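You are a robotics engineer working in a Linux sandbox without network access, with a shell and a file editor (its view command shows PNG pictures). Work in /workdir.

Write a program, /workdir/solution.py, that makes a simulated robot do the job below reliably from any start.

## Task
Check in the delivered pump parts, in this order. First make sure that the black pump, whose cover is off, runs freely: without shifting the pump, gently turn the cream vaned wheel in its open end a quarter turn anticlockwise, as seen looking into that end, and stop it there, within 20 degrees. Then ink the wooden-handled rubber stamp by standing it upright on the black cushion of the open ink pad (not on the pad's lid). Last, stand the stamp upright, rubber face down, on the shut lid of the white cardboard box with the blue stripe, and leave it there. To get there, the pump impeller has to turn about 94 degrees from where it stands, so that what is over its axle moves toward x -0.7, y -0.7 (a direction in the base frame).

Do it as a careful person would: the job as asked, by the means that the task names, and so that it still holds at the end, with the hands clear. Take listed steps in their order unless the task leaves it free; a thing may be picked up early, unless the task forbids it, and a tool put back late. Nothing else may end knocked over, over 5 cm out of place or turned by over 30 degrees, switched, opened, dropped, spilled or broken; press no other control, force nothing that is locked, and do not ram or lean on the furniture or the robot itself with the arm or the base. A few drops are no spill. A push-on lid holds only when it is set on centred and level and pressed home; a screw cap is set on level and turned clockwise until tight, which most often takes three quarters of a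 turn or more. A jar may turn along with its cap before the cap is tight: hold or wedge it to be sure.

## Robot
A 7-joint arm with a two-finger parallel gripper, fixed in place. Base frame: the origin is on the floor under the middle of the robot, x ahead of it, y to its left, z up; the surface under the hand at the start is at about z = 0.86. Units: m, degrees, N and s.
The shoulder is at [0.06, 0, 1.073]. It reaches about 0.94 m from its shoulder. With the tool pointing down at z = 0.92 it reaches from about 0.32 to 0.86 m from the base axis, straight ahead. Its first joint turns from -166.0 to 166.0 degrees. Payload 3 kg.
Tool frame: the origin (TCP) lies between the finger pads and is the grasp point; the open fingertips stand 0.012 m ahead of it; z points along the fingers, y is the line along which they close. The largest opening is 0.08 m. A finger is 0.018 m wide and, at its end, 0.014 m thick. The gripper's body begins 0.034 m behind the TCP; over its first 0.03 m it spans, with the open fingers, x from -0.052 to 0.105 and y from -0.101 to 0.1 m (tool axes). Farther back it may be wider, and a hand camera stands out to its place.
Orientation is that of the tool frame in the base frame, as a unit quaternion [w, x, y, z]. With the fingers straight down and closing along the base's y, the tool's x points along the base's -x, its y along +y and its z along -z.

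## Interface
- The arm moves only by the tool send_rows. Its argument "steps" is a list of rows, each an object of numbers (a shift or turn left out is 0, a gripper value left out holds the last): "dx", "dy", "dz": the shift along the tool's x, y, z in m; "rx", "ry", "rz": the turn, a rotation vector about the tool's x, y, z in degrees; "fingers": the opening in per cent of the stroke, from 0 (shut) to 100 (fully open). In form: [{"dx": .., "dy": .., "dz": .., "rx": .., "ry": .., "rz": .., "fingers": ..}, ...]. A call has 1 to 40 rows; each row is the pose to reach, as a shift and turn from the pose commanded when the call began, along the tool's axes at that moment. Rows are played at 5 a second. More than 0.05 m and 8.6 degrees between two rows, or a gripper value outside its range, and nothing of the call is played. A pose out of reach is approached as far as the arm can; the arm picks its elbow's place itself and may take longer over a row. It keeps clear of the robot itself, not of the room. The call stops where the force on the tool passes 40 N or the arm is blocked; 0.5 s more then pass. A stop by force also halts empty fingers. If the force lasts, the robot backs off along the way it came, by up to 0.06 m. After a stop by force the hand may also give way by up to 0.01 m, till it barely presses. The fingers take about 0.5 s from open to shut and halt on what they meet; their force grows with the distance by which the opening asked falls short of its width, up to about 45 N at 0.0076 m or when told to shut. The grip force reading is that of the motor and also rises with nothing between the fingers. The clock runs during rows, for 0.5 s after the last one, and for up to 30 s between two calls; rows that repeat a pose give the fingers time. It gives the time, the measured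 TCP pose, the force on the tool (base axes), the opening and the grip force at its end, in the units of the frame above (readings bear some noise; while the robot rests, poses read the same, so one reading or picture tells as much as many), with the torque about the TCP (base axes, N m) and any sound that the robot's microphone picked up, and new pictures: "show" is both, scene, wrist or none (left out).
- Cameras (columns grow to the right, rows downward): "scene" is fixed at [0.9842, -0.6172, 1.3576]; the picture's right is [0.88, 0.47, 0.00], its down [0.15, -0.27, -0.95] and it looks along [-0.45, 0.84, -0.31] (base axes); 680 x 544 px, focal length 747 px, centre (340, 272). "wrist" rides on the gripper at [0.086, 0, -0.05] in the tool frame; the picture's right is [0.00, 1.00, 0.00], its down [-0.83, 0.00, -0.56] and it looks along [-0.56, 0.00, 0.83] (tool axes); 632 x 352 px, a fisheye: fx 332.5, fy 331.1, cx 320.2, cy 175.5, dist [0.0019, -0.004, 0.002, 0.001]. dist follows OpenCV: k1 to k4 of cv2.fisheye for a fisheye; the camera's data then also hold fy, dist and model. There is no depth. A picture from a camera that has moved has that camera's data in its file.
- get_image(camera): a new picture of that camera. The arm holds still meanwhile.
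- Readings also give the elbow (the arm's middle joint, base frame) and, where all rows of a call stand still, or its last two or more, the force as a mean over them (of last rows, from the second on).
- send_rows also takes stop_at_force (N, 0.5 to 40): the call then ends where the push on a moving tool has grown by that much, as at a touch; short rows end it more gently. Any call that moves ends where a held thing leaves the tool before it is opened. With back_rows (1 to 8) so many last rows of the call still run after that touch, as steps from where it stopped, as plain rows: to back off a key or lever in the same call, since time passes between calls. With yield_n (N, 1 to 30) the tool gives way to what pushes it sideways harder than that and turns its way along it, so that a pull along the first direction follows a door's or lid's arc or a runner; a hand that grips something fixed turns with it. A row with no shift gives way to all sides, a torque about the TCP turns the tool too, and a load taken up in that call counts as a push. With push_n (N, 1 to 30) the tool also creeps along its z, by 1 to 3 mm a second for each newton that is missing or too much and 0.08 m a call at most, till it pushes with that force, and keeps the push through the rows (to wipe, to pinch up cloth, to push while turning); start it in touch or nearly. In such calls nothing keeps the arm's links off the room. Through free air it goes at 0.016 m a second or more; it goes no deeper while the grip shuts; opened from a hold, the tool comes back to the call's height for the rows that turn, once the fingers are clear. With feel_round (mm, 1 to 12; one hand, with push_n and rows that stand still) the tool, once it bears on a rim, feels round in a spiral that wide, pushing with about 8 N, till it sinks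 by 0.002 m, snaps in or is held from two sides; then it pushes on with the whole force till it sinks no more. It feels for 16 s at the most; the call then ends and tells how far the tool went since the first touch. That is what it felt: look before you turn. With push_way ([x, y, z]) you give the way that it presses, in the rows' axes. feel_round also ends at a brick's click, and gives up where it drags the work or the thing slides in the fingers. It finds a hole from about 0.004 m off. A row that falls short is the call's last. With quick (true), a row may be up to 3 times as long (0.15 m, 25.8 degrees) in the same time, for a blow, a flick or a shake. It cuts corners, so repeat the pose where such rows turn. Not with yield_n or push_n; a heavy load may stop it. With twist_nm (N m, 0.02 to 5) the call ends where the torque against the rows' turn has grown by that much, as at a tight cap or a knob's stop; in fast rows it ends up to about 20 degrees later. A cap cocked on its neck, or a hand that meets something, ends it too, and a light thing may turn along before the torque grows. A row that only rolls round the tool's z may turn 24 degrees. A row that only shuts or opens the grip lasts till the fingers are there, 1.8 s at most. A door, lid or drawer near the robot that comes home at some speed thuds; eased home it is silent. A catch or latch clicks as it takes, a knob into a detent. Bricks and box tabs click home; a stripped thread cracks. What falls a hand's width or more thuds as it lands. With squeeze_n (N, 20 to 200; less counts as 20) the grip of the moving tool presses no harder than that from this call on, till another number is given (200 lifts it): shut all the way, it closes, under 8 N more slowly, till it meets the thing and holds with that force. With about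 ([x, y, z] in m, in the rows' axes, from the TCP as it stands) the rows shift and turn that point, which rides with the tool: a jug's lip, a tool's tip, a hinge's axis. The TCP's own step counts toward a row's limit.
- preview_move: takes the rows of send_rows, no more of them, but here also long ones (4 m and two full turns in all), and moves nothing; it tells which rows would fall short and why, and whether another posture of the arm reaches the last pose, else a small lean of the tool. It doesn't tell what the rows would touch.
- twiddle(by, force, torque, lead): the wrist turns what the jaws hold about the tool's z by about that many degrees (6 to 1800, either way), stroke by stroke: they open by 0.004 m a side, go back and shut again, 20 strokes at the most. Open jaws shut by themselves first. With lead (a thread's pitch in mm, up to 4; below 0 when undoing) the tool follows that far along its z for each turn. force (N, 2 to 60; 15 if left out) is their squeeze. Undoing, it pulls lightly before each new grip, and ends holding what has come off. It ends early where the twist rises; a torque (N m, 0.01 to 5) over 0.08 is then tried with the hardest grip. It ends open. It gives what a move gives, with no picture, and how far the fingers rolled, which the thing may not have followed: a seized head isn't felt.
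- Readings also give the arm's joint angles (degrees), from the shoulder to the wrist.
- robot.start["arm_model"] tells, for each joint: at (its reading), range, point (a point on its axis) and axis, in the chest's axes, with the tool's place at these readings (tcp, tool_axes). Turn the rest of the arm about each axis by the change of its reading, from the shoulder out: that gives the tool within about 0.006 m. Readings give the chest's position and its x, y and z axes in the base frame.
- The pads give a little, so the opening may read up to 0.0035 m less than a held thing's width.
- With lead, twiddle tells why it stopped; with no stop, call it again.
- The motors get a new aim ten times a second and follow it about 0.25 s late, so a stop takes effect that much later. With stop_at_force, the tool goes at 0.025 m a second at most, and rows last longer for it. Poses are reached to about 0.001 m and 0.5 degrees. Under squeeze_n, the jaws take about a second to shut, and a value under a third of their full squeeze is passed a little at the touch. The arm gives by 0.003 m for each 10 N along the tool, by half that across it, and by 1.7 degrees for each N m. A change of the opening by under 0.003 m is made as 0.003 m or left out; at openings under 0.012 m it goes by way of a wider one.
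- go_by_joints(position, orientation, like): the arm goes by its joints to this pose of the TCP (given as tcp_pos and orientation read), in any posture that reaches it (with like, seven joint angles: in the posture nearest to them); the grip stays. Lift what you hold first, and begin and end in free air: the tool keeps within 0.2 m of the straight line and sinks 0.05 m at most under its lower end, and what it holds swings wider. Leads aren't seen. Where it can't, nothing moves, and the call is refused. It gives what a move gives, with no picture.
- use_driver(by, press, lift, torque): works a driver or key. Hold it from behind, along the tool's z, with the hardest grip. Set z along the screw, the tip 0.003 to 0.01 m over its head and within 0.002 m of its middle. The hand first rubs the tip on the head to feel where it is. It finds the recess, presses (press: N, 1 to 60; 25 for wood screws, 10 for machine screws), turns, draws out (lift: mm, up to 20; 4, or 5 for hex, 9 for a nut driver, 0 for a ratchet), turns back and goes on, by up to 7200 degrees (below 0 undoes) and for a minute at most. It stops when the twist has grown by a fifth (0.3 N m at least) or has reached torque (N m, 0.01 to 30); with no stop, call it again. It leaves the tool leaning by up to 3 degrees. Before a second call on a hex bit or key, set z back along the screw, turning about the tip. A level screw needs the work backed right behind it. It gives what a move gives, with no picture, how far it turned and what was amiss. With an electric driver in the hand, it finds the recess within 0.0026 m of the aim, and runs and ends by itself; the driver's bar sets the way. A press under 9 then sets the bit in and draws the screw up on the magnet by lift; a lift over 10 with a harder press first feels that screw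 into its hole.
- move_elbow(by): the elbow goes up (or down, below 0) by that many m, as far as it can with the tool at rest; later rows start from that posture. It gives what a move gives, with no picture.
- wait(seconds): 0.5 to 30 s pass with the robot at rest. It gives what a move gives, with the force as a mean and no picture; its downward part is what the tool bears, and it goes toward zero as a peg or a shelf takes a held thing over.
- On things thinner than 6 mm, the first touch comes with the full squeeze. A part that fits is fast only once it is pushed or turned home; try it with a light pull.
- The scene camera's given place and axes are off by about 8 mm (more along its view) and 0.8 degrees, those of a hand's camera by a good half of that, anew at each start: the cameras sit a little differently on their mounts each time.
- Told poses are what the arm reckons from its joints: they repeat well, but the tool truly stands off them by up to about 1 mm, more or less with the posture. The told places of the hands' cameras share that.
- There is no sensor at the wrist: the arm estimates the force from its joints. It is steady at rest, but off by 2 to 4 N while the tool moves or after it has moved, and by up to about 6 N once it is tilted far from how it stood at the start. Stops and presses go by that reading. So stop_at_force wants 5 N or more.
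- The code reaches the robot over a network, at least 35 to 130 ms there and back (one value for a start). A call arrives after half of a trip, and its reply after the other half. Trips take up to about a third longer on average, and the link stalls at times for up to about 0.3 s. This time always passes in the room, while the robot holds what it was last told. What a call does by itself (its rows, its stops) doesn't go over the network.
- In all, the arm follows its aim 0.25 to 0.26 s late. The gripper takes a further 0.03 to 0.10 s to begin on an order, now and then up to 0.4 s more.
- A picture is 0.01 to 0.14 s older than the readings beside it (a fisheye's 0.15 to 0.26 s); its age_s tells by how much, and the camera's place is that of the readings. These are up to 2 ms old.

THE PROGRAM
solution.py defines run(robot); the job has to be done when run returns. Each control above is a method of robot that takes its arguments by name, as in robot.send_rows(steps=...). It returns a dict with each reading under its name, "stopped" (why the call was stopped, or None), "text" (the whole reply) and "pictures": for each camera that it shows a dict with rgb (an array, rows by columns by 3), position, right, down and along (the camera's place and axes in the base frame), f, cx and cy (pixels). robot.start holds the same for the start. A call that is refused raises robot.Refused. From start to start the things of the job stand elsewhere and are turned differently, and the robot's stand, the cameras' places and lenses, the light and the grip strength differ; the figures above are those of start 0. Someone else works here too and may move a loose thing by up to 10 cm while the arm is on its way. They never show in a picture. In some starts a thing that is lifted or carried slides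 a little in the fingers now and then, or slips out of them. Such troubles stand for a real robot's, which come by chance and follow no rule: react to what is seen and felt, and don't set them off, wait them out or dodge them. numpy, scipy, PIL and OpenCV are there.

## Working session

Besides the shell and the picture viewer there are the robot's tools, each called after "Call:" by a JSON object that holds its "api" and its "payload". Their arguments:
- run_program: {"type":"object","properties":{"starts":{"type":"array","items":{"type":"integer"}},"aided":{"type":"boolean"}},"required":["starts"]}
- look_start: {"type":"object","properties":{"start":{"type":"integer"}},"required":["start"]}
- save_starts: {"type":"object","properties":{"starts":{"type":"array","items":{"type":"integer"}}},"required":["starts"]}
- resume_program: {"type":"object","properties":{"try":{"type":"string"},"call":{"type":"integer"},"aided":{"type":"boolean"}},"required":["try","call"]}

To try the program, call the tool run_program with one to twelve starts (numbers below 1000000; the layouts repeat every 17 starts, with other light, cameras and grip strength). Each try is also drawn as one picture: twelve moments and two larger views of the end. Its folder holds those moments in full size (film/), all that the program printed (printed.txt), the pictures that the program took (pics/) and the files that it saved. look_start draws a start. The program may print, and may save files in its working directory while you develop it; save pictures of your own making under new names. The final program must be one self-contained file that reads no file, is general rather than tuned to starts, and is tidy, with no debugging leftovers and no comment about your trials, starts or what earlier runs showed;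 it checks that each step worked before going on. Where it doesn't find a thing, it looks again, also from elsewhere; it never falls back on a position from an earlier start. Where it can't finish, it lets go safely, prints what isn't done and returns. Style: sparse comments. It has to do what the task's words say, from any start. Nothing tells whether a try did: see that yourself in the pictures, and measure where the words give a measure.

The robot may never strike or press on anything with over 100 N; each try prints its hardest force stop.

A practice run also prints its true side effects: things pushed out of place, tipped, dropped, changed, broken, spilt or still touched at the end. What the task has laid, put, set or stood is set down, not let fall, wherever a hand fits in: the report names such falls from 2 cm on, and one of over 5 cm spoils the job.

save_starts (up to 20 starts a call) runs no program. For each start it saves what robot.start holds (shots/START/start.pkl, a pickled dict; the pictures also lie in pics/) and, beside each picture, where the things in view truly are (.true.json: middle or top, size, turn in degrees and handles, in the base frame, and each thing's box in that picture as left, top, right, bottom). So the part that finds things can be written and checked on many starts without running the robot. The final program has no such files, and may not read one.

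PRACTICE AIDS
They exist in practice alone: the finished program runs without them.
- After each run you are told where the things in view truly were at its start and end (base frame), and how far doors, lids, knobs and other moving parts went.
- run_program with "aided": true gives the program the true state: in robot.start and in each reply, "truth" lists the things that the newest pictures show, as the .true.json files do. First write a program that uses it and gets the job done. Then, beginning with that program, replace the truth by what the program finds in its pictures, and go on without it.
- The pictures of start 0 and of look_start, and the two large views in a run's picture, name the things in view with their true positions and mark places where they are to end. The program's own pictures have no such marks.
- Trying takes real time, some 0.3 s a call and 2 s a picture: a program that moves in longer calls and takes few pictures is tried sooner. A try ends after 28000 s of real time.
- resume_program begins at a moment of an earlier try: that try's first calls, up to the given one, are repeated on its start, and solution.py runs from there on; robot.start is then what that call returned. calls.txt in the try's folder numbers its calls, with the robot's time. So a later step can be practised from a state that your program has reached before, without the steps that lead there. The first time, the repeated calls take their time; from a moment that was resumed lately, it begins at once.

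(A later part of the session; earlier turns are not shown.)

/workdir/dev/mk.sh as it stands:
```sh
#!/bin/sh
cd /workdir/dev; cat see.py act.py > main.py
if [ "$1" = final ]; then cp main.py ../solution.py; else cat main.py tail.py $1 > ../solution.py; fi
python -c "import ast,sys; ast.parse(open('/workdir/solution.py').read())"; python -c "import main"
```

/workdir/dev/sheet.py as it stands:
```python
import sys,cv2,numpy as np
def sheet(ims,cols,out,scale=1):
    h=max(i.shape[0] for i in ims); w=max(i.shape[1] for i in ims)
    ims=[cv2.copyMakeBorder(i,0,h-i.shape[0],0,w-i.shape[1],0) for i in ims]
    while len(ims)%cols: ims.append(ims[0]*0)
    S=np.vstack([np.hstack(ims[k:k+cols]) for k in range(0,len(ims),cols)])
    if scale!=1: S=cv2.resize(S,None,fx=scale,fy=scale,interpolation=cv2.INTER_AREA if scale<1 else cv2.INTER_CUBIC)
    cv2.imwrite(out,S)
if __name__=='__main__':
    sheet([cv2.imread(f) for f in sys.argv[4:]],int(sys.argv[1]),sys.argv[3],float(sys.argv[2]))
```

```bash
cd /workdir/dev; ./mk.sh final; cmp main.py ../solution.py && echo same; awk 'length>120{print FNR": "length}' ../solution.py; grep -nE "truth|open\(|pickle|DEV|print\(" ../solution.py | cut -c1-140; grep -n "#" ../solution.py | grep -v -- "-----" | cut -c1-150; sed -n '/^class Arm/,/^# ---/p' ../solution.py | sed -n 10,32p
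```

```text
same
344:def match_print(view, mask, patches, middle, span, cell, yaws):
384:def search_print(view, mask, patches, z):
389:    for _, pose in match_print(view, mask, patches, middle, span, 0.005, range(0, 360, 10)):
397:    score, box = match_print(view, view.clear_of(stamp), BOX_PRINT, box.p, 0.088, 0.002,
403:    places = search_print(view, view.clear_of(stamp), BOX_PRINT, BENCH + BOX_HEIGHT)
442:    places = search_print(view, view.clear_of(stamp) * (view.wood < 0.3), PAD_PRINT, BENCH + CUSHION[2])
787:                print(f"Trying again: {setback}.")
794:        print(f"The wheel runs freely and has turned by {self.turned:.0f} degrees.")
824:        _, seen = match_print(view, view.clear_of(stamp), self.patches, middle, 0.18, 0.004,
1032:            print(f"Trying again: {setback}.")
1044:                print(f"The stamp stands on the {stand.name}.")
1065:            print(f"Stopped because {trouble}. Not done: {', '.join(list(steps)[done:])}.")
28:# The stamp's frame has its origin in the middle of the rubber face and x along the block.
107:# The hand camera's nominal mount in the tool frame (columns: right, down, along).
221:        # Sharp edges outweigh those of shadows.
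302:        # Where the rim's own side is in sight, its rear edge makes the outline.
328:# Prints seen from above: rectangles (x0, x1, y0, y1) with their (lightness, warmth), later ones on top.
449:HANDLE = np.array([(KNOB[2], KNOB_RADIUS), (0.056, 0.0136), (0.0368, 0.0065), (0.022, 0.008)])  # height, radius
450:BLOCK = np.array([(0.003, 0.0288, 0.0127), (0.0048, 0.030, 0.0139), (0.0168, 0.030, 0.0139)])  # height, half sizes
454:# How each part is painted: may be wood, must be wood, is rubber.
523:# The ways it can rest, each with the middle of the wood that shows and the height of that point.
601:LOOK_RADIUS = 0.77  # farther out, the elbow locks straight
708:VANE_RANGE = (87.0, 152.0)  # where a fingertip can push a vane between the studs of the cover
735:        self.pushed = 0.0  # since the vanes were last read; kept well under their pitch
802:# Fingers, body and camera about the grasp point: radius, direction from the azimuth, lowest height.
845:        self.stamp = None  # its pose when last seen or set down
846:        self.held = None  # its pose in the tool frame while it is gripped
998:        # The wrist gets the hand level only when it points across the arm.
        return reply

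    def is_at(self, pose, distance, degrees=10.0):
        return np.linalg.norm(self.pose.p - pose.p) < distance and angle_between(self.pose, pose) < degrees

    def row(self, pose):
        step = self.pose.inverse().times(pose)
        values = *step.p, *Rotation.from_matrix(step.R).as_rotvec(degrees=True)
        return dict(zip(("dx", "dy", "dz", "rx", "ry", "rz"), map(float, values)))

    def move(self, *poses, step=0.04, **options):
        """Go in straight lines through the poses; False if the move was stopped."""
        path = [self.pose]
        for pose in poses:
            last = path[-1]
            count = int(max(np.linalg.norm(pose.p - last.p) / step, angle_between(last, pose) / 7.5)) + 1
            path += [last.toward(pose, k / count) for k in range(1, count + 1)]
        now, later = path[1:41], path[41:]
        if self.note(self.robot.send_rows(steps=[self.row(pose) for pose in now], **options))["stopped"]:
            return False
        return not later or (self.is_at(now[-1], 0.02) and self.move(*later, step=step, **options))

    def travel(self, goal, height=SAFE_HEIGHT, step=0.04):
```

Call:
{"api": "run_program", "payload": {"starts": [52,53,54,55,56,57]}}

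```text
start 52: the program ran to its end; ended at 185 s after 120 calls; force stops 0; side effects: none; picture: runs/027_start52/film.png
truly, at the start (base frame, m): pump impeller middle [0.173, 0.62, 0.918], turned to -3.9 degrees (shut 0.0, open 360.0); rubber stamp middle [0.574, 0.33, 0.899], turned -81.0 degrees; ink pad top [0.374, 0.374, 0.874], turned -174.0 degrees; taper plug box lid middle [0.496, 0.558, 0.914], turned to -0.0 degrees (shut 0.0, open 150.0); ink pad middle [0.378, 0.338, 0.868], turned -174.0 degrees; pump head middle [0.664, 0.282, 0.886], turned -45.0 degrees; taper plug box middle [0.494, 0.556, 0.887], turned -46.0 degrees; lock washer box lid middle [0.392, 0.603, 0.903], turned to -0.0 degrees (shut 0.0, open 150.0); lock washer box middle [0.394, 0.604, 0.881], turned -55.0 degrees; cap screw box lid middle [0.444, 0.636, 0.915], turned to -0.0 degrees (shut 0.0, open 150.0); cap screw box middle [0.442, 0.635, 0.887], turned -48.0 degrees; clamp arm middle [0.634, 0.602, 0.894], turned to -0.0 degrees (shut 0.0, open 90.0)
truly, at the end (base frame, m): pump impeller middle [0.173, 0.62, 0.918], turned to 90.1 degrees (shut 0.0, open 360.0); rubber stamp middle [0.496, 0.556, 0.954], turned -47.0 degrees; ink pad top [0.374, 0.374, 0.874], turned -174.0 degrees; taper plug box lid middle [0.496, 0.558, 0.914], turned to -0.0 degrees (shut 0.0, open 150.0); cap screw box lid middle [0.444, 0.636, 0.915], turned to -0.0 degrees (shut 0.0, open 150.0); taper plug box middle [0.494, 0.556, 0.887], turned -46.0 degrees; lock washer box lid middle [0.392, 0.603, 0.903], turned to -0.0 degrees (shut 0.0, open 150.0); cap screw box middle [0.442, 0.635, 0.887], turned -48.0 degrees; lock washer box middle [0.394, 0.604,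 0.881], turned -55.0 degrees; clamp arm middle [0.634, 0.602, 0.894], turned to -0.0 degrees (shut 0.0, open 90.0); rusty cup brush middle [0.499, 0.709, 0.898], turned -155.0 degrees; stripping disc middle [0.566, 0.676, 0.905], turned -46.0 degrees; clamp lever middle [0.629, 0.6, 0.869], turned to -0.0 degrees (shut 0.0, open 40.0); old file handle middle [0.618, 0.653, 0.878], turned -44.0 degrees; ink pad middle [0.378, 0.338, 0.868], turned -174.0 degrees; toggle clamp middle [0.675, 0.631, 0.882], turned -56.0 degrees
truly, parts that move: pump impeller turns from 0 (shut) to 360 (open) degrees: -3.9 at the start, -3.9 to 90.1 on the way, 90.1 at the end; taper plug box lid turns from 0 (shut) to 150 (open) degrees: -0 at the start, -0 to -0 on the way, -0 at the end; lock washer box lid turns from 0 (shut) to 150 (open) degrees: -0 at the start, -0 to -0 on the way, -0 at the end; cap screw box lid turns from 0 (shut) to 150 (open) degrees: -0 at the start, -0 to -0 on the way, -0 at the end; clamp arm turns from 0 (shut) to 90 (open) degrees: -0 at the start, -0 to -0 on the way, -0 at the end; clamp lever turns from 0 (shut) to 40 (open) degrees: -0 at the start, -0 to -0 on the way, -0 at the end; button slides from 0 (shut) to 2 (open) mm: -0 at the start, -0 to -0 on the way, -0 at the end
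The wheel runs freely and has turned by 94 degrees.
The stamp stands on the ink pad.
The stamp stands on the box.

start 53: the program ran to its end; ended at 185 s after 122 calls; force stops 0; side effects: none; picture: runs/027_start53/film.png
truly, at the start (base frame, m): pump impeller middle [0.279, 0.584, 0.918], turned to -3.9 degrees (shut 0.0, open 360.0); rubber stamp middle [0.66, 0.272, 0.899], turned -107.0 degrees; ink pad top [0.461, 0.3, 0.874], turned 77.0 degrees; taper plug box lid middle [0.601, 0.523, 0.914], turned to -0.0 degrees (shut 0.0, open 150.0); small wing nut middle [0.27, 0.541, 0.945], turned 45.0 degrees; small wing nut middle [0.315, 0.587, 0.954], turned 45.0 degrees; water pump middle [0.222, 0.641, 0.912], turned 45.0 degrees; small wing nut middle [0.277, 0.548, 0.881], turned 45.0 degrees; small wing nut middle [0.322, 0.593, 0.89], turned 45.0 degrees
truly, at the end (base frame, m): pump impeller middle [0.279, 0.584, 0.918], turned to 90.4 degrees (shut 0.0, open 360.0); rubber stamp middle [0.602, 0.524, 0.954], turned -47.0 degrees; ink pad top [0.461, 0.3, 0.874], turned 77.0 degrees; taper plug box lid middle [0.601, 0.523, 0.914], turned to -0.0 degrees (shut 0.0, open 150.0); cap screw box lid middle [0.549, 0.601, 0.915], turned to -0.0 degrees (shut 0.0, open 150.0); taper plug box middle [0.6, 0.521, 0.887], turned -46.0 degrees; lock washer box lid middle [0.498, 0.567, 0.903], turned to -0.0 degrees (shut 0.0, open 150.0); cap screw box middle [0.548, 0.6, 0.887], turned -48.0 degrees; lock washer box middle [0.5, 0.569, 0.881], turned -55.0 degrees; clamp arm middle [0.739, 0.567, 0.894], turned to -0.0 degrees (shut 0.0, open 90.0); rusty cup brush middle [0.604, 0.674, 0.898], turned -155.0 degrees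; stripping disc middle [0.672, 0.641, 0.905], turned -46.0 degrees; clamp lever middle [0.734, 0.565, 0.869], turned to -0.0 degrees (shut 0.0, open 40.0); old file handle middle [0.724, 0.618, 0.878], turned -44.0 degrees; small wing nut middle [0.315, 0.587, 0.954], turned 45.0 degrees; toggle clamp middle [0.781, 0.596, 0.882], turned -55.0 degrees
truly, parts that move: pump impeller turns from 0 (shut) to 360 (open) degrees: -3.9 at the start, -3.9 to 90.6 on the way, 90.4 at the end; taper plug box lid turns from 0 (shut) to 150 (open) degrees: -0 at the start, -0 to -0 on the way, -0 at the end; lock washer box lid turns from 0 (shut) to 150 (open) degrees: -0 at the start, -0 to -0 on the way, -0 at the end; cap screw box lid turns from 0 (shut) to 150 (open) degrees: -0 at the start, -0 to -0 on the way, -0 at the end; clamp arm turns from 0 (shut) to 90 (open) degrees: -0 at the start, -0 to -0 on the way, -0 at the end; clamp lever turns from 0 (shut) to 40 (open) degrees: -0 at the start, -0 to -0 on the way, -0 at the end; button slides from 0 (shut) to 2 (open) mm: -0 at the start, -0 to -0 on the way, -0 at the end
The wheel runs freely and has turned by 95 degrees.
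The stamp stands on the ink pad.
The stamp stands on the box.

start 54: the program ran to its end; ended at 204 s after 126 calls; force stops 0; side effects: none; picture: runs/027_start54/film.png
truly, at the start (base frame, m): pump impeller middle [0.208, 0.584, 0.918], turned to -3.9 degrees (shut 0.0, open 360.0); rubber stamp middle [0.564, 0.313, 0.899], turned 12.0 degrees; ink pad top [0.566, 0.098, 0.874], turned 57.0 degrees; taper plug box lid middle [0.531, 0.523, 0.914], turned to -0.0 degrees (shut 0.0, open 150.0); small wing nut middle [0.199, 0.541, 0.945], turned 45.0 degrees; small wing nut middle [0.245, 0.587, 0.954], turned 45.0 degrees; small wing nut middle [0.206, 0.548, 0.881], turned 45.0 degrees; water pump middle [0.151, 0.641, 0.912], turned 45.0 degrees; small wing nut middle [0.251, 0.593, 0.89], turned 45.0 degrees
truly, at the end (base frame, m): pump impeller middle [0.208, 0.584, 0.918], turned to 89.4 degrees (shut 0.0, open 360.0); rubber stamp middle [0.53, 0.523, 0.954], turned 134.0 degrees; ink pad top [0.566, 0.098, 0.874], turned 57.0 degrees; taper plug box lid middle [0.531, 0.523, 0.914], turned to -0.0 degrees (shut 0.0, open 150.0); cap screw box lid middle [0.479, 0.601, 0.915], turned to -0.0 degrees (shut 0.0, open 150.0); taper plug box middle [0.529, 0.521, 0.887], turned -46.0 degrees; lock washer box lid middle [0.427, 0.567, 0.903], turned to -0.0 degrees (shut 0.0, open 150.0); cap screw box middle [0.477, 0.6, 0.887], turned -48.0 degrees; lock washer box middle [0.429, 0.569, 0.881], turned -55.0 degrees; clamp arm middle [0.669, 0.567, 0.894], turned to -0.0 degrees (shut 0.0, open 90.0); rusty cup brush middle [0.534, 0.674, 0.898], turned -155.0 degrees; stripping disc middle [0.601, 0.641, 0.905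], turned -46.0 degrees; clamp lever middle [0.664, 0.565, 0.869], turned to -0.0 degrees (shut 0.0, open 40.0); old file handle middle [0.653, 0.618, 0.878], turned -44.0 degrees; small wing nut middle [0.245, 0.587, 0.954], turned 45.0 degrees; toggle clamp middle [0.71, 0.596, 0.882], turned -55.0 degrees
truly, parts that move: pump impeller turns from 0 (shut) to 360 (open) degrees: -3.9 at the start, -3.9 to 89.9 on the way, 89.4 at the end; taper plug box lid turns from 0 (shut) to 150 (open) degrees: -0 at the start, -0 to -0 on the way, -0 at the end; lock washer box lid turns from 0 (shut) to 150 (open) degrees: -0 at the start, -0 to -0 on the way, -0 at the end; cap screw box lid turns from 0 (shut) to 150 (open) degrees: -0 at the start, -0 to -0 on the way, -0 at the end; clamp arm turns from 0 (shut) to 90 (open) degrees: -0 at the start, -0 to -0 on the way, -0 at the end; clamp lever turns from 0 (shut) to 40 (open) degrees: -0 at the start, -0 to -0 on the way, -0 at the end; button slides from 0 (shut) to 2 (open) mm: -0 at the start, -0 to -0 on the way, -0 at the end; parts scale tare button slides from 0 (shut) to 2 (open) mm: -0 at the start, -0 to -0 on the way, -0 at the end
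The wheel runs freely and has turned by 94 degrees.
The stamp stands on the ink pad.
The stamp stands on the box.

start 55: the program ran to its end; ended at 192 s after 124 calls; force stops 0; side effects: none; picture: runs/027_start55/film.png
truly, at the start (base frame, m): pump impeller middle [0.208, 0.584, 0.918], turned to -3.9 degrees (shut 0.0, open 360.0); rubber stamp middle [0.593, 0.366, 0.899], turned -33.0 degrees; ink pad top [0.393, 0.217, 0.874], turned 39.0 degrees; taper plug box lid middle [0.531, 0.522, 0.914], turned to -0.0 degrees (shut 0.0, open 150.0); small wing nut middle [0.2, 0.541, 0.945], turned 45.0 degrees; small wing nut middle [0.245, 0.587, 0.954], turned 45.0 degrees; small wing nut middle [0.206, 0.548, 0.881], turned 45.0 degrees; small wing nut middle [0.251, 0.593, 0.89], turned 45.0 degrees; water pump middle [0.151, 0.641, 0.912], turned 45.0 degrees; ink pad middle [0.37, 0.245, 0.868], turned 39.0 degrees; lock washer box lid middle [0.427, 0.567, 0.903], turned to -0.0 degrees (shut 0.0, open 150.0); lock washer box middle [0.429, 0.569, 0.881], turned -55.0 degrees; cap screw box lid middle [0.479, 0.601, 0.915], turned to -0.0 degrees (shut 0.0, open 150.0)
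truly, at the end (base frame, m): pump impeller middle [0.208, 0.584, 0.918], turned to 92.0 degrees (shut 0.0, open 360.0); rubber stamp middle [0.531, 0.523, 0.954], turned 135.0 degrees; ink pad top [0.393, 0.217, 0.874], turned 39.0 degrees; taper plug box lid middle [0.531, 0.522, 0.914], turned to -0.0 degrees (shut 0.0, open 150.0); cap screw box lid middle [0.479, 0.601, 0.915], turned to -0.0 degrees (shut 0.0, open 150.0); taper plug box middle [0.529, 0.521, 0.887], turned -46.0 degrees; lock washer box lid middle [0.427, 0.567, 0.903], turned to -0.0 degrees (shut 0.0, open 150.0); cap screw box middle [0.477, 0.599, 0.887], turned -48.0 degrees; lock washer box middle [0.429, 0.569, 0.881], turned -55.0 degrees; clamp arm middle [0.669, 0.566, 0.894], turned to -0.0 degrees (shut 0.0, open 90.0); rusty cup brush middle [0.534, 0.673, 0.898], turned -155.0 degrees; stripping disc middle [0.602, 0.64, 0.905], turned -46.0 degrees; clamp lever middle [0.664, 0.565, 0.869], turned to -0.0 degrees (shut 0.0, open 40.0); old file handle middle [0.653, 0.618, 0.878], turned -44.0 degrees; small wing nut middle [0.245, 0.587, 0.954], turned 45.0 degrees; toggle clamp middle [0.71, 0.596, 0.882], turned -56.0 degrees
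truly, parts that move: pump impeller turns from 0 (shut) to 360 (open) degrees: -3.9 at the start, -3.9 to 92 on the way, 92 at the end; taper plug box lid turns from 0 (shut) to 150 (open) degrees: -0 at the start, -0 to -0 on the way, -0 at the end; lock washer box lid turns from 0 (shut) to 150 (open) degrees: -0 at the start, -0 to -0 on the way, -0 at the end; cap screw box lid turns from 0 (shut) to 150 (open) degrees: -0 at the start, -0 to -0 on the way, -0 at the end; clamp arm turns from 0 (shut) to 90 (open) degrees: -0 at the start, -0 to -0 on the way, -0 at the end; clamp lever turns from 0 (shut) to 40 (open) degrees: -0 at the start, -0 to -0 on the way, -0 at the end
The wheel runs freely and has turned by 95 degrees.
The stamp stands on the ink pad.
The stamp stands on the box.

start 56: the program ran to its end; ended at 182 s after 120 calls; force stops 0; side effects: none; picture: runs/027_start56/film.png
truly, at the start (base frame, m): pump impeller middle [0.279, 0.584, 0.918], turned to -3.9 degrees (shut 0.0, open 360.0); rubber stamp middle [0.499, 0.287, 0.899], turned -151.0 degrees; ink pad top [0.52, 0.152, 0.874], turned -49.0 degrees; taper plug box lid middle [0.602, 0.522, 0.914], turned to -0.0 degrees (shut 0.0, open 150.0); ink pad middle [0.547, 0.175, 0.868], turned -49.0 degrees; pump head middle [0.77, 0.246, 0.886], turned -45.0 degrees
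truly, at the end (base frame, m): pump impeller middle [0.279, 0.584, 0.918], turned to 88.7 degrees (shut 0.0, open 360.0); rubber stamp middle [0.599, 0.521, 0.954], turned 133.0 degrees; ink pad top [0.52, 0.152, 0.874], turned -49.0 degrees; taper plug box lid middle [0.602, 0.522, 0.914], turned to -0.0 degrees (shut 0.0, open 150.0); cap screw box lid middle [0.55, 0.601, 0.915], turned to -0.0 degrees (shut 0.0, open 150.0); taper plug box middle [0.6, 0.521, 0.887], turned -46.0 degrees; lock washer box lid middle [0.498, 0.567, 0.903], turned to -0.0 degrees (shut 0.0, open 150.0); cap screw box middle [0.548, 0.599, 0.887], turned -48.0 degrees; lock washer box middle [0.5, 0.569, 0.881], turned -55.0 degrees; rusty cup brush middle [0.605, 0.673, 0.898], turned -155.0 degrees; clamp arm middle [0.74, 0.566, 0.894], turned to -0.0 degrees (shut 0.0, open 90.0); stripping disc middle [0.672, 0.64, 0.905], turned -46.0 degrees; clamp lever middle [0.735, 0.565, 0.869], turned to -0.0 degrees (shut 0.0, open 40.0); old file handle middle [0.724, 0.618, 0.878], turned -44.0 degrees; small wing nut middle [0.316, 0.587, 0.954], turned 45.0 degrees; toggle clamp middle [0.781, 0.596, 0.882], turned -56.0 degrees
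truly, parts that move: pump impeller turns from 0 (shut) to 360 (open) degrees: -3.9 at the start, -3.9 to 89.3 on the way, 88.7 at the end; taper plug box lid turns from 0 (shut) to 150 (open) degrees: -0 at the start, -0 to -0 on the way, -0 at the end; lock washer box lid turns from 0 (shut) to 150 (open) degrees: -0 at the start, -0 to -0 on the way, -0 at the end; cap screw box lid turns from 0 (shut) to 150 (open) degrees: -0 at the start, -0 to -0 on the way, -0 at the end; clamp arm turns from 0 (shut) to 90 (open) degrees: -0 at the start, -0 to -0 on the way, -0 at the end; clamp lever turns from 0 (shut) to 40 (open) degrees: -0 at the start, -0 to -0 on the way, -0 at the end; button slides from 0 (shut) to 2 (open) mm: -0 at the start, -0 to -0 on the way, -0 at the end
The wheel runs freely and has turned by 93 degrees.
The stamp stands on the ink pad.
The stamp stands on the box.

start 57: the program ran to its end; ended at 187 s after 122 calls; force stops 0; side effects: none; picture: runs/027_start57/film.png
truly, at the start (base frame, m): pump impeller middle [0.208, 0.584, 0.918], turned to -3.9 degrees (shut 0.0, open 360.0); rubber stamp middle [0.566, 0.349, 0.899], turned 71.0 degrees; ink pad top [0.473, 0.275, 0.874], turned -164.0 degrees; taper plug box lid middle [0.531, 0.523, 0.914], turned to -0.0 degrees (shut 0.0, open 150.0); ink pad middle [0.483, 0.241, 0.868], turned -164.0 degrees; small wing nut middle [0.199, 0.541, 0.945], turned 45.0 degrees; small wing nut middle [0.245, 0.587, 0.954], turned 45.0 degrees; lock washer box lid middle [0.427, 0.567, 0.903], turned to -0.0 degrees (shut 0.0, open 150.0); small wing nut middle [0.206, 0.548, 0.881], turned 45.0 degrees; taper plug box middle [0.529, 0.521, 0.887], turned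 -46.0 degrees
truly, at the end (base frame, m): pump impeller middle [0.208, 0.584, 0.918], turned to 89.6 degrees (shut 0.0, open 360.0); rubber stamp middle [0.532, 0.521, 0.954], turned -46.0 degrees; ink pad top [0.473, 0.275, 0.874], turned -164.0 degrees; taper plug box lid middle [0.531, 0.523, 0.914], turned to -0.0 degrees (shut 0.0, open 150.0); cap screw box lid middle [0.479, 0.601, 0.915], turned to -0.0 degrees (shut 0.0, open 150.0); taper plug box middle [0.529, 0.521, 0.887], turned -46.0 degrees; lock washer box lid middle [0.427, 0.567, 0.903], turned to -0.0 degrees (shut 0.0, open 150.0); cap screw box middle [0.477, 0.6, 0.887], turned -48.0 degrees; lock washer box middle [0.429, 0.569, 0.881], turned -55.0 degrees; clamp arm middle [0.669, 0.567, 0.894], turned to -0.0 degrees (shut 0.0, open 90.0); rusty cup brush middle [0.534, 0.674, 0.898], turned -155.0 degrees; stripping disc middle [0.601, 0.641, 0.905], turned -46.0 degrees; clamp lever middle [0.664, 0.565, 0.869], turned to -0.0 degrees (shut 0.0, open 40.0); old file handle middle [0.653, 0.618, 0.878], turned -44.0 degrees; toggle clamp middle [0.71, 0.596, 0.882], turned -55.0 degrees; small wing nut middle [0.245, 0.587, 0.954], turned 45.0 degrees
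truly, parts that move: pump impeller turns from 0 (shut) to 360 (open) degrees: -3.9 at the start, -3.9 to 89.6 on the way, 89.6 at the end; taper plug box lid turns from 0 (shut) to 150 (open) degrees: -0 at the start, -0 to -0 on the way, -0 at the end; lock washer box lid turns from 0 (shut) to 150 (open) degrees: -0 at the start, -0 to -0 on the way, -0 at the end; cap screw box lid turns from 0 (shut) to 150 (open) degrees: -0 at the start, -0 to -0 on the way, -0 at the end; clamp arm turns from 0 (shut) to 90 (open) degrees: -0 at the start, -0 to -0 on the way, -0 at the end; clamp lever turns from 0 (shut) to 40 (open) degrees: -0 at the start, -0 to -0 on the way, -0 at the end; button slides from 0 (shut) to 2 (open) mm: -0 at the start, -0 to -0 on the way, -0 at the end
The wheel runs freely and has turned by 92 degrees.
The stamp stands on the ink pad.
The stamp stands on the box.
```

Call:
{"api": "run_program", "payload": {"starts": [1010,2031,30007,77777,123456,900005]}}

```text
start 1010: the program ran to its end; ended at 183 s after 120 calls; force stops 0; side effects: none; picture: runs/028_start1010/film.png
truly, at the start (base frame, m): pump impeller middle [0.173, 0.62, 0.918], turned to -3.9 degrees (shut 0.0, open 360.0); rubber stamp middle [0.52, 0.333, 0.899], turned -180.0 degrees; ink pad top [0.368, 0.288, 0.874], turned -115.0 degrees; taper plug box lid middle [0.496, 0.558, 0.914], turned to -0.0 degrees (shut 0.0, open 150.0); ink pad middle [0.401, 0.272, 0.868], turned -115.0 degrees; pump head middle [0.664, 0.282, 0.886], turned -45.0 degrees
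truly, at the end (base frame, m): pump impeller middle [0.173, 0.62, 0.918], turned to 87.4 degrees (shut 0.0, open 360.0); rubber stamp middle [0.497, 0.559, 0.954], turned -46.0 degrees; ink pad top [0.368, 0.288, 0.874], turned -115.0 degrees; taper plug box lid middle [0.496, 0.558, 0.914], turned to -0.0 degrees (shut 0.0, open 150.0); cap screw box lid middle [0.444, 0.636, 0.915], turned to -0.0 degrees (shut 0.0, open 150.0); taper plug box middle [0.494, 0.556, 0.887], turned -46.0 degrees; lock washer box lid middle [0.392, 0.603, 0.903], turned to -0.0 degrees (shut 0.0, open 150.0); cap screw box middle [0.442, 0.635, 0.887], turned -48.0 degrees; lock washer box middle [0.394, 0.604, 0.881], turned -55.0 degrees; clamp arm middle [0.634, 0.602, 0.894], turned to -0.0 degrees (shut 0.0, open 90.0); rusty cup brush middle [0.499, 0.709, 0.898], turned -155.0 degrees; stripping disc middle [0.566, 0.676, 0.905], turned -46.0 degrees; clamp lever middle [0.629, 0.6, 0.869], turned to -0.0 degrees (shut 0.0, open 40.0); old file handle middle [0.618, 0.653, 0.878], turned -44.0 degrees; toggle clamp middle [0.675, 0.631, 0.882], turned -56.0 degrees; small wing nut middle [0.209, 0.622, 0.954], turned 45.0 degrees
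truly, parts that move: pump impeller turns from 0 (shut) to 360 (open) degrees: -3.9 at the start, -3.9 to 87.4 on the way, 87.4 at the end; taper plug box lid turns from 0 (shut) to 150 (open) degrees: -0 at the start, -0 to -0 on the way, -0 at the end; lock washer box lid turns from 0 (shut) to 150 (open) degrees: -0 at the start, -0 to -0 on the way, -0 at the end; cap screw box lid turns from 0 (shut) to 150 (open) degrees: -0 at the start, -0 to -0 on the way, -0 at the end; clamp arm turns from 0 (shut) to 90 (open) degrees: -0 at the start, -0 to -0 on the way, -0 at the end; clamp lever turns from 0 (shut) to 40 (open) degrees: -0 at the start, -0 to -0 on the way, -0 at the end; button slides from 0 (shut) to 2 (open) mm: -0 at the start, -0 to -0 on the way, -0 at the end
The wheel runs freely and has turned by 90 degrees.
The stamp stands on the ink pad.
The stamp stands on the box.

start 2031: the program ran to its end; ended at 195 s after 122 calls; force stops 0; side effects: none; picture: runs/028_start2031/film.png
truly, at the start (base frame, m): pump impeller middle [0.208, 0.584, 0.918], turned to -3.9 degrees (shut 0.0, open 360.0); rubber stamp middle [0.524, 0.4, 0.899], turned 120.0 degrees; ink pad top [0.443, 0.193, 0.874], turned 54.0 degrees; taper plug box lid middle [0.531, 0.522, 0.914], turned to -0.0 degrees (shut 0.0, open 150.0); ink pad middle [0.414, 0.214, 0.868], turned 54.0 degrees; pump head middle [0.699, 0.246, 0.886], turned -45.0 degrees
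truly, at the end (base frame, m): pump impeller middle [0.208, 0.584, 0.918], turned to 88.4 degrees (shut 0.0, open 360.0); rubber stamp middle [0.53, 0.52, 0.954], turned 135.0 degrees; ink pad top [0.443, 0.193, 0.874], turned 54.0 degrees; taper plug box lid middle [0.531, 0.522, 0.914], turned to -0.0 degrees (shut 0.0, open 150.0); cap screw box lid middle [0.479, 0.601, 0.915], turned to -0.0 degrees (shut 0.0, open 150.0); taper plug box middle [0.529, 0.521, 0.887], turned -46.0 degrees; lock washer box lid middle [0.427, 0.567, 0.903], turned to -0.0 degrees (shut 0.0, open 150.0); cap screw box middle [0.477, 0.599, 0.887], turned -48.0 degrees; lock washer box middle [0.429, 0.569, 0.881], turned -55.0 degrees; clamp arm middle [0.669, 0.566, 0.894], turned to -0.0 degrees (shut 0.0, open 90.0); rusty cup brush middle [0.534, 0.673, 0.898], turned -155.0 degrees; stripping disc middle [0.602, 0.64, 0.905], turned -46.0 degrees; clamp lever middle [0.664, 0.565, 0.869], turned to -0.0 degrees (shut 0.0, open 40.0); old file handle middle [0.653, 0.618, 0.878], turned -44.0 degrees; small wing nut middle [0.245, 0.587, 0.954], turned 45.0 degrees; toggle clamp middle [0.71, 0.596, 0.882], turned -56.0 degrees
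truly, parts that move: pump impeller turns from 0 (shut) to 360 (open) degrees: -3.9 at the start, -3.9 to 88.8 on the way, 88.4 at the end; taper plug box lid turns from 0 (shut) to 150 (open) degrees: -0 at the start, -0 to -0 on the way, -0 at the end; lock washer box lid turns from 0 (shut) to 150 (open) degrees: -0 at the start, -0 to -0 on the way, -0 at the end; cap screw box lid turns from 0 (shut) to 150 (open) degrees: -0 at the start, -0 to -0 on the way, -0 at the end; clamp arm turns from 0 (shut) to 90 (open) degrees: -0 at the start, -0 to -0 on the way, -0 at the end; clamp lever turns from 0 (shut) to 40 (open) degrees: -0 at the start, -0 to -0 on the way, -0 at the end
The wheel runs freely and has turned by 92 degrees.
The stamp stands on the ink pad.
The stamp stands on the box.

start 30007: the program ran to its end; ended at 183 s after 122 calls; force stops 0; side effects: none; picture: runs/028_start30007/film.png
truly, at the start (base frame, m): pump impeller middle [0.279, 0.584, 0.918], turned to -3.9 degrees (shut 0.0, open 360.0); rubber stamp middle [0.66, 0.272, 0.899], turned -107.0 degrees; ink pad top [0.461, 0.3, 0.874], turned 77.0 degrees; taper plug box lid middle [0.602, 0.522, 0.914], turned to -0.0 degrees (shut 0.0, open 150.0); ink pad middle [0.426, 0.308, 0.868], turned 77.0 degrees
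truly, at the end (base frame, m): pump impeller middle [0.279, 0.584, 0.918], turned to 89.1 degrees (shut 0.0, open 360.0); rubber stamp middle [0.601, 0.524, 0.954], turned -49.0 degrees; ink pad top [0.461, 0.3, 0.874], turned 77.0 degrees; taper plug box lid middle [0.602, 0.522, 0.914], turned to -0.0 degrees (shut 0.0, open 150.0); cap screw box lid middle [0.55, 0.601, 0.915], turned to -0.0 degrees (shut 0.0, open 150.0); taper plug box middle [0.6, 0.521, 0.887], turned -46.0 degrees; lock washer box lid middle [0.498, 0.567, 0.903], turned to -0.0 degrees (shut 0.0, open 150.0); cap screw box middle [0.548, 0.599, 0.887], turned -48.0 degrees; lock washer box middle [0.5, 0.569, 0.881], turned -55.0 degrees; rusty cup brush middle [0.605, 0.673, 0.898], turned -155.0 degrees; clamp arm middle [0.74, 0.566, 0.894], turned to -0.0 degrees (shut 0.0, open 90.0); stripping disc middle [0.672, 0.64, 0.905], turned -46.0 degrees; clamp lever middle [0.735, 0.565, 0.869], turned to -0.0 degrees (shut 0.0, open 40.0); old file handle middle [0.724, 0.618, 0.878], turned -44.0 degrees; small wing nut middle [0.316, 0.587, 0.954], turned 45.0 degrees; toggle clamp middle [0.781, 0.596, 0.882], turned -56.0 degrees
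truly, parts that move: pump impeller turns from 0 (shut) to 360 (open) degrees: -3.9 at the start, -3.9 to 89.1 on the way, 89.1 at the end; taper plug box lid turns from 0 (shut) to 150 (open) degrees: -0 at the start, -0 to -0 on the way, -0 at the end; lock washer box lid turns from 0 (shut) to 150 (open) degrees: -0 at the start, -0 to -0 on the way, -0 at the end; cap screw box lid turns from 0 (shut) to 150 (open) degrees: -0 at the start, -0 to -0 on the way, -0 at the end; clamp arm turns from 0 (shut) to 90 (open) degrees: -0 at the start, -0 to -0 on the way, -0 at the end; clamp lever turns from 0 (shut) to 40 (open) degrees: -0 at the start, -0 to -0 on the way, -0 at the end; button slides from 0 (shut) to 2 (open) mm: -0 at the start, -0 to -0 on the way, -0 at the end
The wheel runs freely and has turned by 92 degrees.
The stamp stands on the ink pad.
The stamp stands on the box.

start 77777: the program ran to its end; ended at 181 s after 120 calls; force stops 0; side effects: none; picture: runs/028_start77777/film.png
truly, at the start (base frame, m): pump impeller middle [0.279, 0.584, 0.918], turned to -3.9 degrees (shut 0.0, open 360.0); rubber stamp middle [0.66, 0.272, 0.899], turned -107.0 degrees; ink pad top [0.461, 0.3, 0.874], turned 77.0 degrees; taper plug box lid middle [0.602, 0.522, 0.914], turned to -0.0 degrees (shut 0.0, open 150.0); small wing nut middle [0.27, 0.541, 0.945], turned 45.0 degrees; small wing nut middle [0.316, 0.587, 0.954], turned 45.0 degrees; ink pad middle [0.426, 0.308, 0.868], turned 77.0 degrees; lock washer box lid middle [0.498, 0.567, 0.903], turned to -0.0 degrees (shut 0.0, open 150.0); small wing nut middle [0.277, 0.548, 0.881], turned 45.0 degrees; small wing nut middle [0.322, 0.593, 0.89], turned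 45.0 degrees; lock washer box middle [0.5, 0.569, 0.881], turned -55.0 degrees; cap screw box lid middle [0.55, 0.601, 0.915], turned to -0.0 degrees (shut 0.0, open 150.0); taper plug box middle [0.6, 0.521, 0.887], turned -46.0 degrees; cap screw box middle [0.548, 0.599, 0.887], turned -48.0 degrees; water pump middle [0.222, 0.641, 0.912], turned 45.0 degrees
truly, at the end (base frame, m): pump impeller middle [0.279, 0.584, 0.918], turned to 89.5 degrees (shut 0.0, open 360.0); rubber stamp middle [0.602, 0.522, 0.954], turned -47.0 degrees; ink pad top [0.461, 0.3, 0.874], turned 77.0 degrees; taper plug box lid middle [0.602, 0.522, 0.914], turned to -0.0 degrees (shut 0.0, open 150.0); cap screw box lid middle [0.55, 0.601, 0.915], turned to -0.0 degrees (shut 0.0, open 150.0); taper plug box middle [0.6, 0.521, 0.887], turned -46.0 degrees; lock washer box lid middle [0.498, 0.567, 0.903], turned to -0.0 degrees (shut 0.0, open 150.0); cap screw box middle [0.548, 0.599, 0.887], turned -48.0 degrees; lock washer box middle [0.5, 0.569, 0.881], turned -55.0 degrees; clamp arm middle [0.74, 0.566, 0.894], turned to -0.0 degrees (shut 0.0, open 90.0); rusty cup brush middle [0.605, 0.673, 0.898], turned -155.0 degrees; stripping disc middle [0.672, 0.64, 0.905], turned -46.0 degrees; clamp lever middle [0.735, 0.565, 0.869], turned to -0.0 degrees (shut 0.0, open 40.0); old file handle middle [0.724, 0.618, 0.878], turned -44.0 degrees; small wing nut middle [0.316, 0.587, 0.954], turned 45.0 degrees; toggle clamp middle [0.781, 0.596, 0.882], turned -56.0 degrees
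truly, parts that move: pump impeller turns from 0 (shut) to 360 (open) degrees: -3.9 at the start, -3.9 to 89.5 on the way, 89.5 at the end; taper plug box lid turns from 0 (shut) to 150 (open) degrees: -0 at the start, -0 to -0 on the way, -0 at the end; lock washer box lid turns from 0 (shut) to 150 (open) degrees: -0 at the start, -0 to -0 on the way, -0 at the end; cap screw box lid turns from 0 (shut) to 150 (open) degrees: -0 at the start, -0 to -0 on the way, -0 at the end; clamp arm turns from 0 (shut) to 90 (open) degrees: -0 at the start, -0 to -0 on the way, -0 at the end; clamp lever turns from 0 (shut) to 40 (open) degrees: -0 at the start, -0 to -0 on the way, -0 at the end; button slides from 0 (shut) to 2 (open) mm: -0 at the start, -0 to -0 on the way, -0 at the end
The wheel runs freely and has turned by 93 degrees.
The stamp stands on the ink pad.
The stamp stands on the box.

start 123456: the program ran to its end; ended at 182 s after 120 calls; force stops 0; side effects: none; picture: runs/028_start123456/film.png
truly, at the start (base frame, m): pump impeller middle [0.279, 0.584, 0.918], turned to -3.9 degrees (shut 0.0, open 360.0); rubber stamp middle [0.66, 0.272, 0.899], turned -107.0 degrees; ink pad top [0.461, 0.3, 0.874], turned 77.0 degrees; taper plug box lid middle [0.602, 0.522, 0.914], turned to -0.0 degrees (shut 0.0, open 150.0); ink pad middle [0.426, 0.308, 0.868], turned 77.0 degrees
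truly, at the end (base frame, m): pump impeller middle [0.279, 0.584, 0.918], turned to 88.2 degrees (shut 0.0, open 360.0); rubber stamp middle [0.602, 0.523, 0.954], turned -47.0 degrees; ink pad top [0.461, 0.3, 0.874], turned 77.0 degrees; taper plug box lid middle [0.602, 0.522, 0.914], turned to -0.0 degrees (shut 0.0, open 150.0); cap screw box lid middle [0.55, 0.601, 0.915], turned to -0.0 degrees (shut 0.0, open 150.0); taper plug box middle [0.6, 0.521, 0.887], turned -46.0 degrees; lock washer box lid middle [0.498, 0.567, 0.903], turned to -0.0 degrees (shut 0.0, open 150.0); cap screw box middle [0.548, 0.599, 0.887], turned -48.0 degrees; lock washer box middle [0.5, 0.569, 0.881], turned -55.0 degrees; clamp arm middle [0.74, 0.566, 0.894], turned to -0.0 degrees (shut 0.0, open 90.0); rusty cup brush middle [0.605, 0.673, 0.898], turned -155.0 degrees; stripping disc middle [0.672, 0.64, 0.905], turned -46.0 degrees; clamp lever middle [0.735, 0.565, 0.869], turned to -0.0 degrees (shut 0.0, open 40.0); old file handle middle [0.724, 0.618, 0.878], turned -44.0 degrees; small wing nut middle [0.316, 0.587, 0.954], turned 45.0 degrees; toggle clamp middle [0.781, 0.596, 0.882], turned -56.0 degrees
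truly, parts that move: pump impeller turns from 0 (shut) to 360 (open) degrees: -3.9 at the start, -3.9 to 88.6 on the way, 88.2 at the end; taper plug box lid turns from 0 (shut) to 150 (open) degrees: -0 at the start, -0 to -0 on the way, -0 at the end; lock washer box lid turns from 0 (shut) to 150 (open) degrees: -0 at the start, -0 to -0 on the way, -0 at the end; cap screw box lid turns from 0 (shut) to 150 (open) degrees: -0 at the start, -0 to -0 on the way, -0 at the end; clamp arm turns from 0 (shut) to 90 (open) degrees: -0 at the start, -0 to -0 on the way, -0 at the end; clamp lever turns from 0 (shut) to 40 (open) degrees: -0 at the start, -0 to -0 on the way, -0 at the end; button slides from 0 (shut) to 2 (open) mm: -0 at the start, -0 to -0 on the way, -0 at the end
The wheel runs freely and has turned by 90 degrees.
The stamp stands on the ink pad.
The stamp stands on the box.

start 900005: the program ran to its end; ended at 186 s after 120 calls; force stops 0; side effects: none; picture: runs/028_start900005/film.png
truly, at the start (base frame, m): pump impeller middle [0.208, 0.584, 0.918], turned to -3.9 degrees (shut 0.0, open 360.0); rubber stamp middle [0.524, 0.4, 0.899], turned 120.0 degrees; ink pad top [0.443, 0.193, 0.874], turned 54.0 degrees; taper plug box lid middle [0.531, 0.522, 0.914], turned to -0.0 degrees (shut 0.0, open 150.0); ink pad middle [0.414, 0.214, 0.868], turned 54.0 degrees; pump head middle [0.699, 0.246, 0.886], turned -45.0 degrees
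truly, at the end (base frame, m): pump impeller middle [0.208, 0.584, 0.918], turned to 89.3 degrees (shut 0.0, open 360.0); rubber stamp middle [0.533, 0.524, 0.954], turned 133.0 degrees; ink pad top [0.443, 0.193, 0.874], turned 54.0 degrees; taper plug box lid middle [0.531, 0.522, 0.914], turned to -0.0 degrees (shut 0.0, open 150.0); cap screw box lid middle [0.479, 0.601, 0.915], turned to -0.0 degrees (shut 0.0, open 150.0); taper plug box middle [0.529, 0.521, 0.887], turned -46.0 degrees; lock washer box lid middle [0.427, 0.567, 0.903], turned to -0.0 degrees (shut 0.0, open 150.0); cap screw box middle [0.477, 0.599, 0.887], turned -48.0 degrees; lock washer box middle [0.429, 0.569, 0.881], turned -55.0 degrees; clamp arm middle [0.669, 0.566, 0.894], turned to -0.0 degrees (shut 0.0, open 90.0); rusty cup brush middle [0.534, 0.673, 0.898], turned -155.0 degrees; stripping disc middle [0.602, 0.64, 0.905], turned -46.0 degrees; clamp lever middle [0.664, 0.565, 0.869], turned to -0.0 degrees (shut 0.0, open 40.0); old file handle middle [0.653, 0.618, 0.878], turned -44.0 degrees; toggle clamp middle [0.71, 0.596, 0.882], turned -56.0 degrees; small wing nut middle [0.245, 0.587, 0.954], turned 45.0 degrees
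truly, parts that move: pump impeller turns from 0 (shut) to 360 (open) degrees: -3.9 at the start, -3.9 to 89.3 on the way, 89.3 at the end; taper plug box lid turns from 0 (shut) to 150 (open) degrees: -0 at the start, -0 to -0 on the way, -0 at the end; lock washer box lid turns from 0 (shut) to 150 (open) degrees: -0 at the start, -0 to -0 on the way, -0 at the end; cap screw box lid turns from 0 (shut) to 150 (open) degrees: -0 at the start, -0 to -0 on the way, -0 at the end; clamp arm turns from 0 (shut) to 90 (open) degrees: -0 at the start, -0 to -0 on the way, -0 at the end; clamp lever turns from 0 (shut) to 40 (open) degrees: -0 at the start, -0 to -0 on the way, -0 at the end; button slides from 0 (shut) to 2 (open) mm: -0 at the start, -0 to -0 on the way, -0 at the end
The wheel runs freely and has turned by 93 degrees.
The stamp stands on the ink pad.
The stamp stands on the box.
```

```bash
cd /workdir/dev; cat > u4.py <<'E'
import glob,cv2
from sheet import sheet
ims=[]
for d in sorted(glob.glob('/workdir/runs/02[78]_*')):
    f=sorted(glob.glob(d+'/pics/*wrist.png'))
    im=cv2.resize(cv2.imread(f[-10]),(316,176),interpolation=cv2.INTER_AREA); cv2.putText(im,d.split('_')[-1],(5,16),0,0.5,(0,0,255),1); ims.append(im)
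sheet(ims,4,'/workdir/v/b.png')
E
python u4.py; cmp /workdir/solution.py /workdir/runs/028_start900005/solution.py && cmp /workdir/solution.py /workdir/runs/027_start52/solution.py && echo "identical to the tried file"
```

```text
identical to the tried file
```

View /workdir/v/b.png

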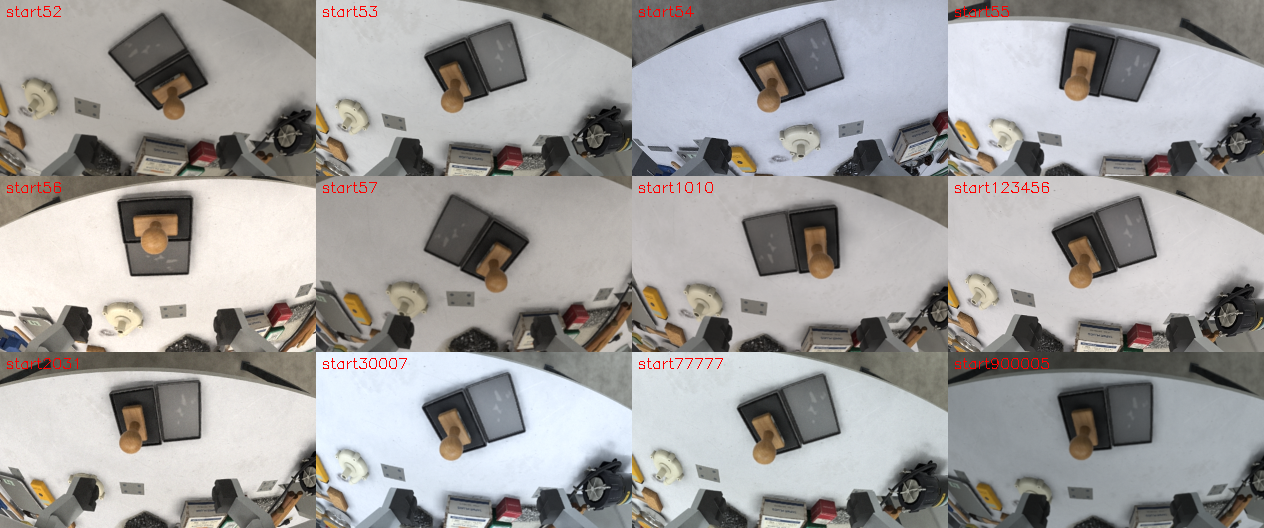

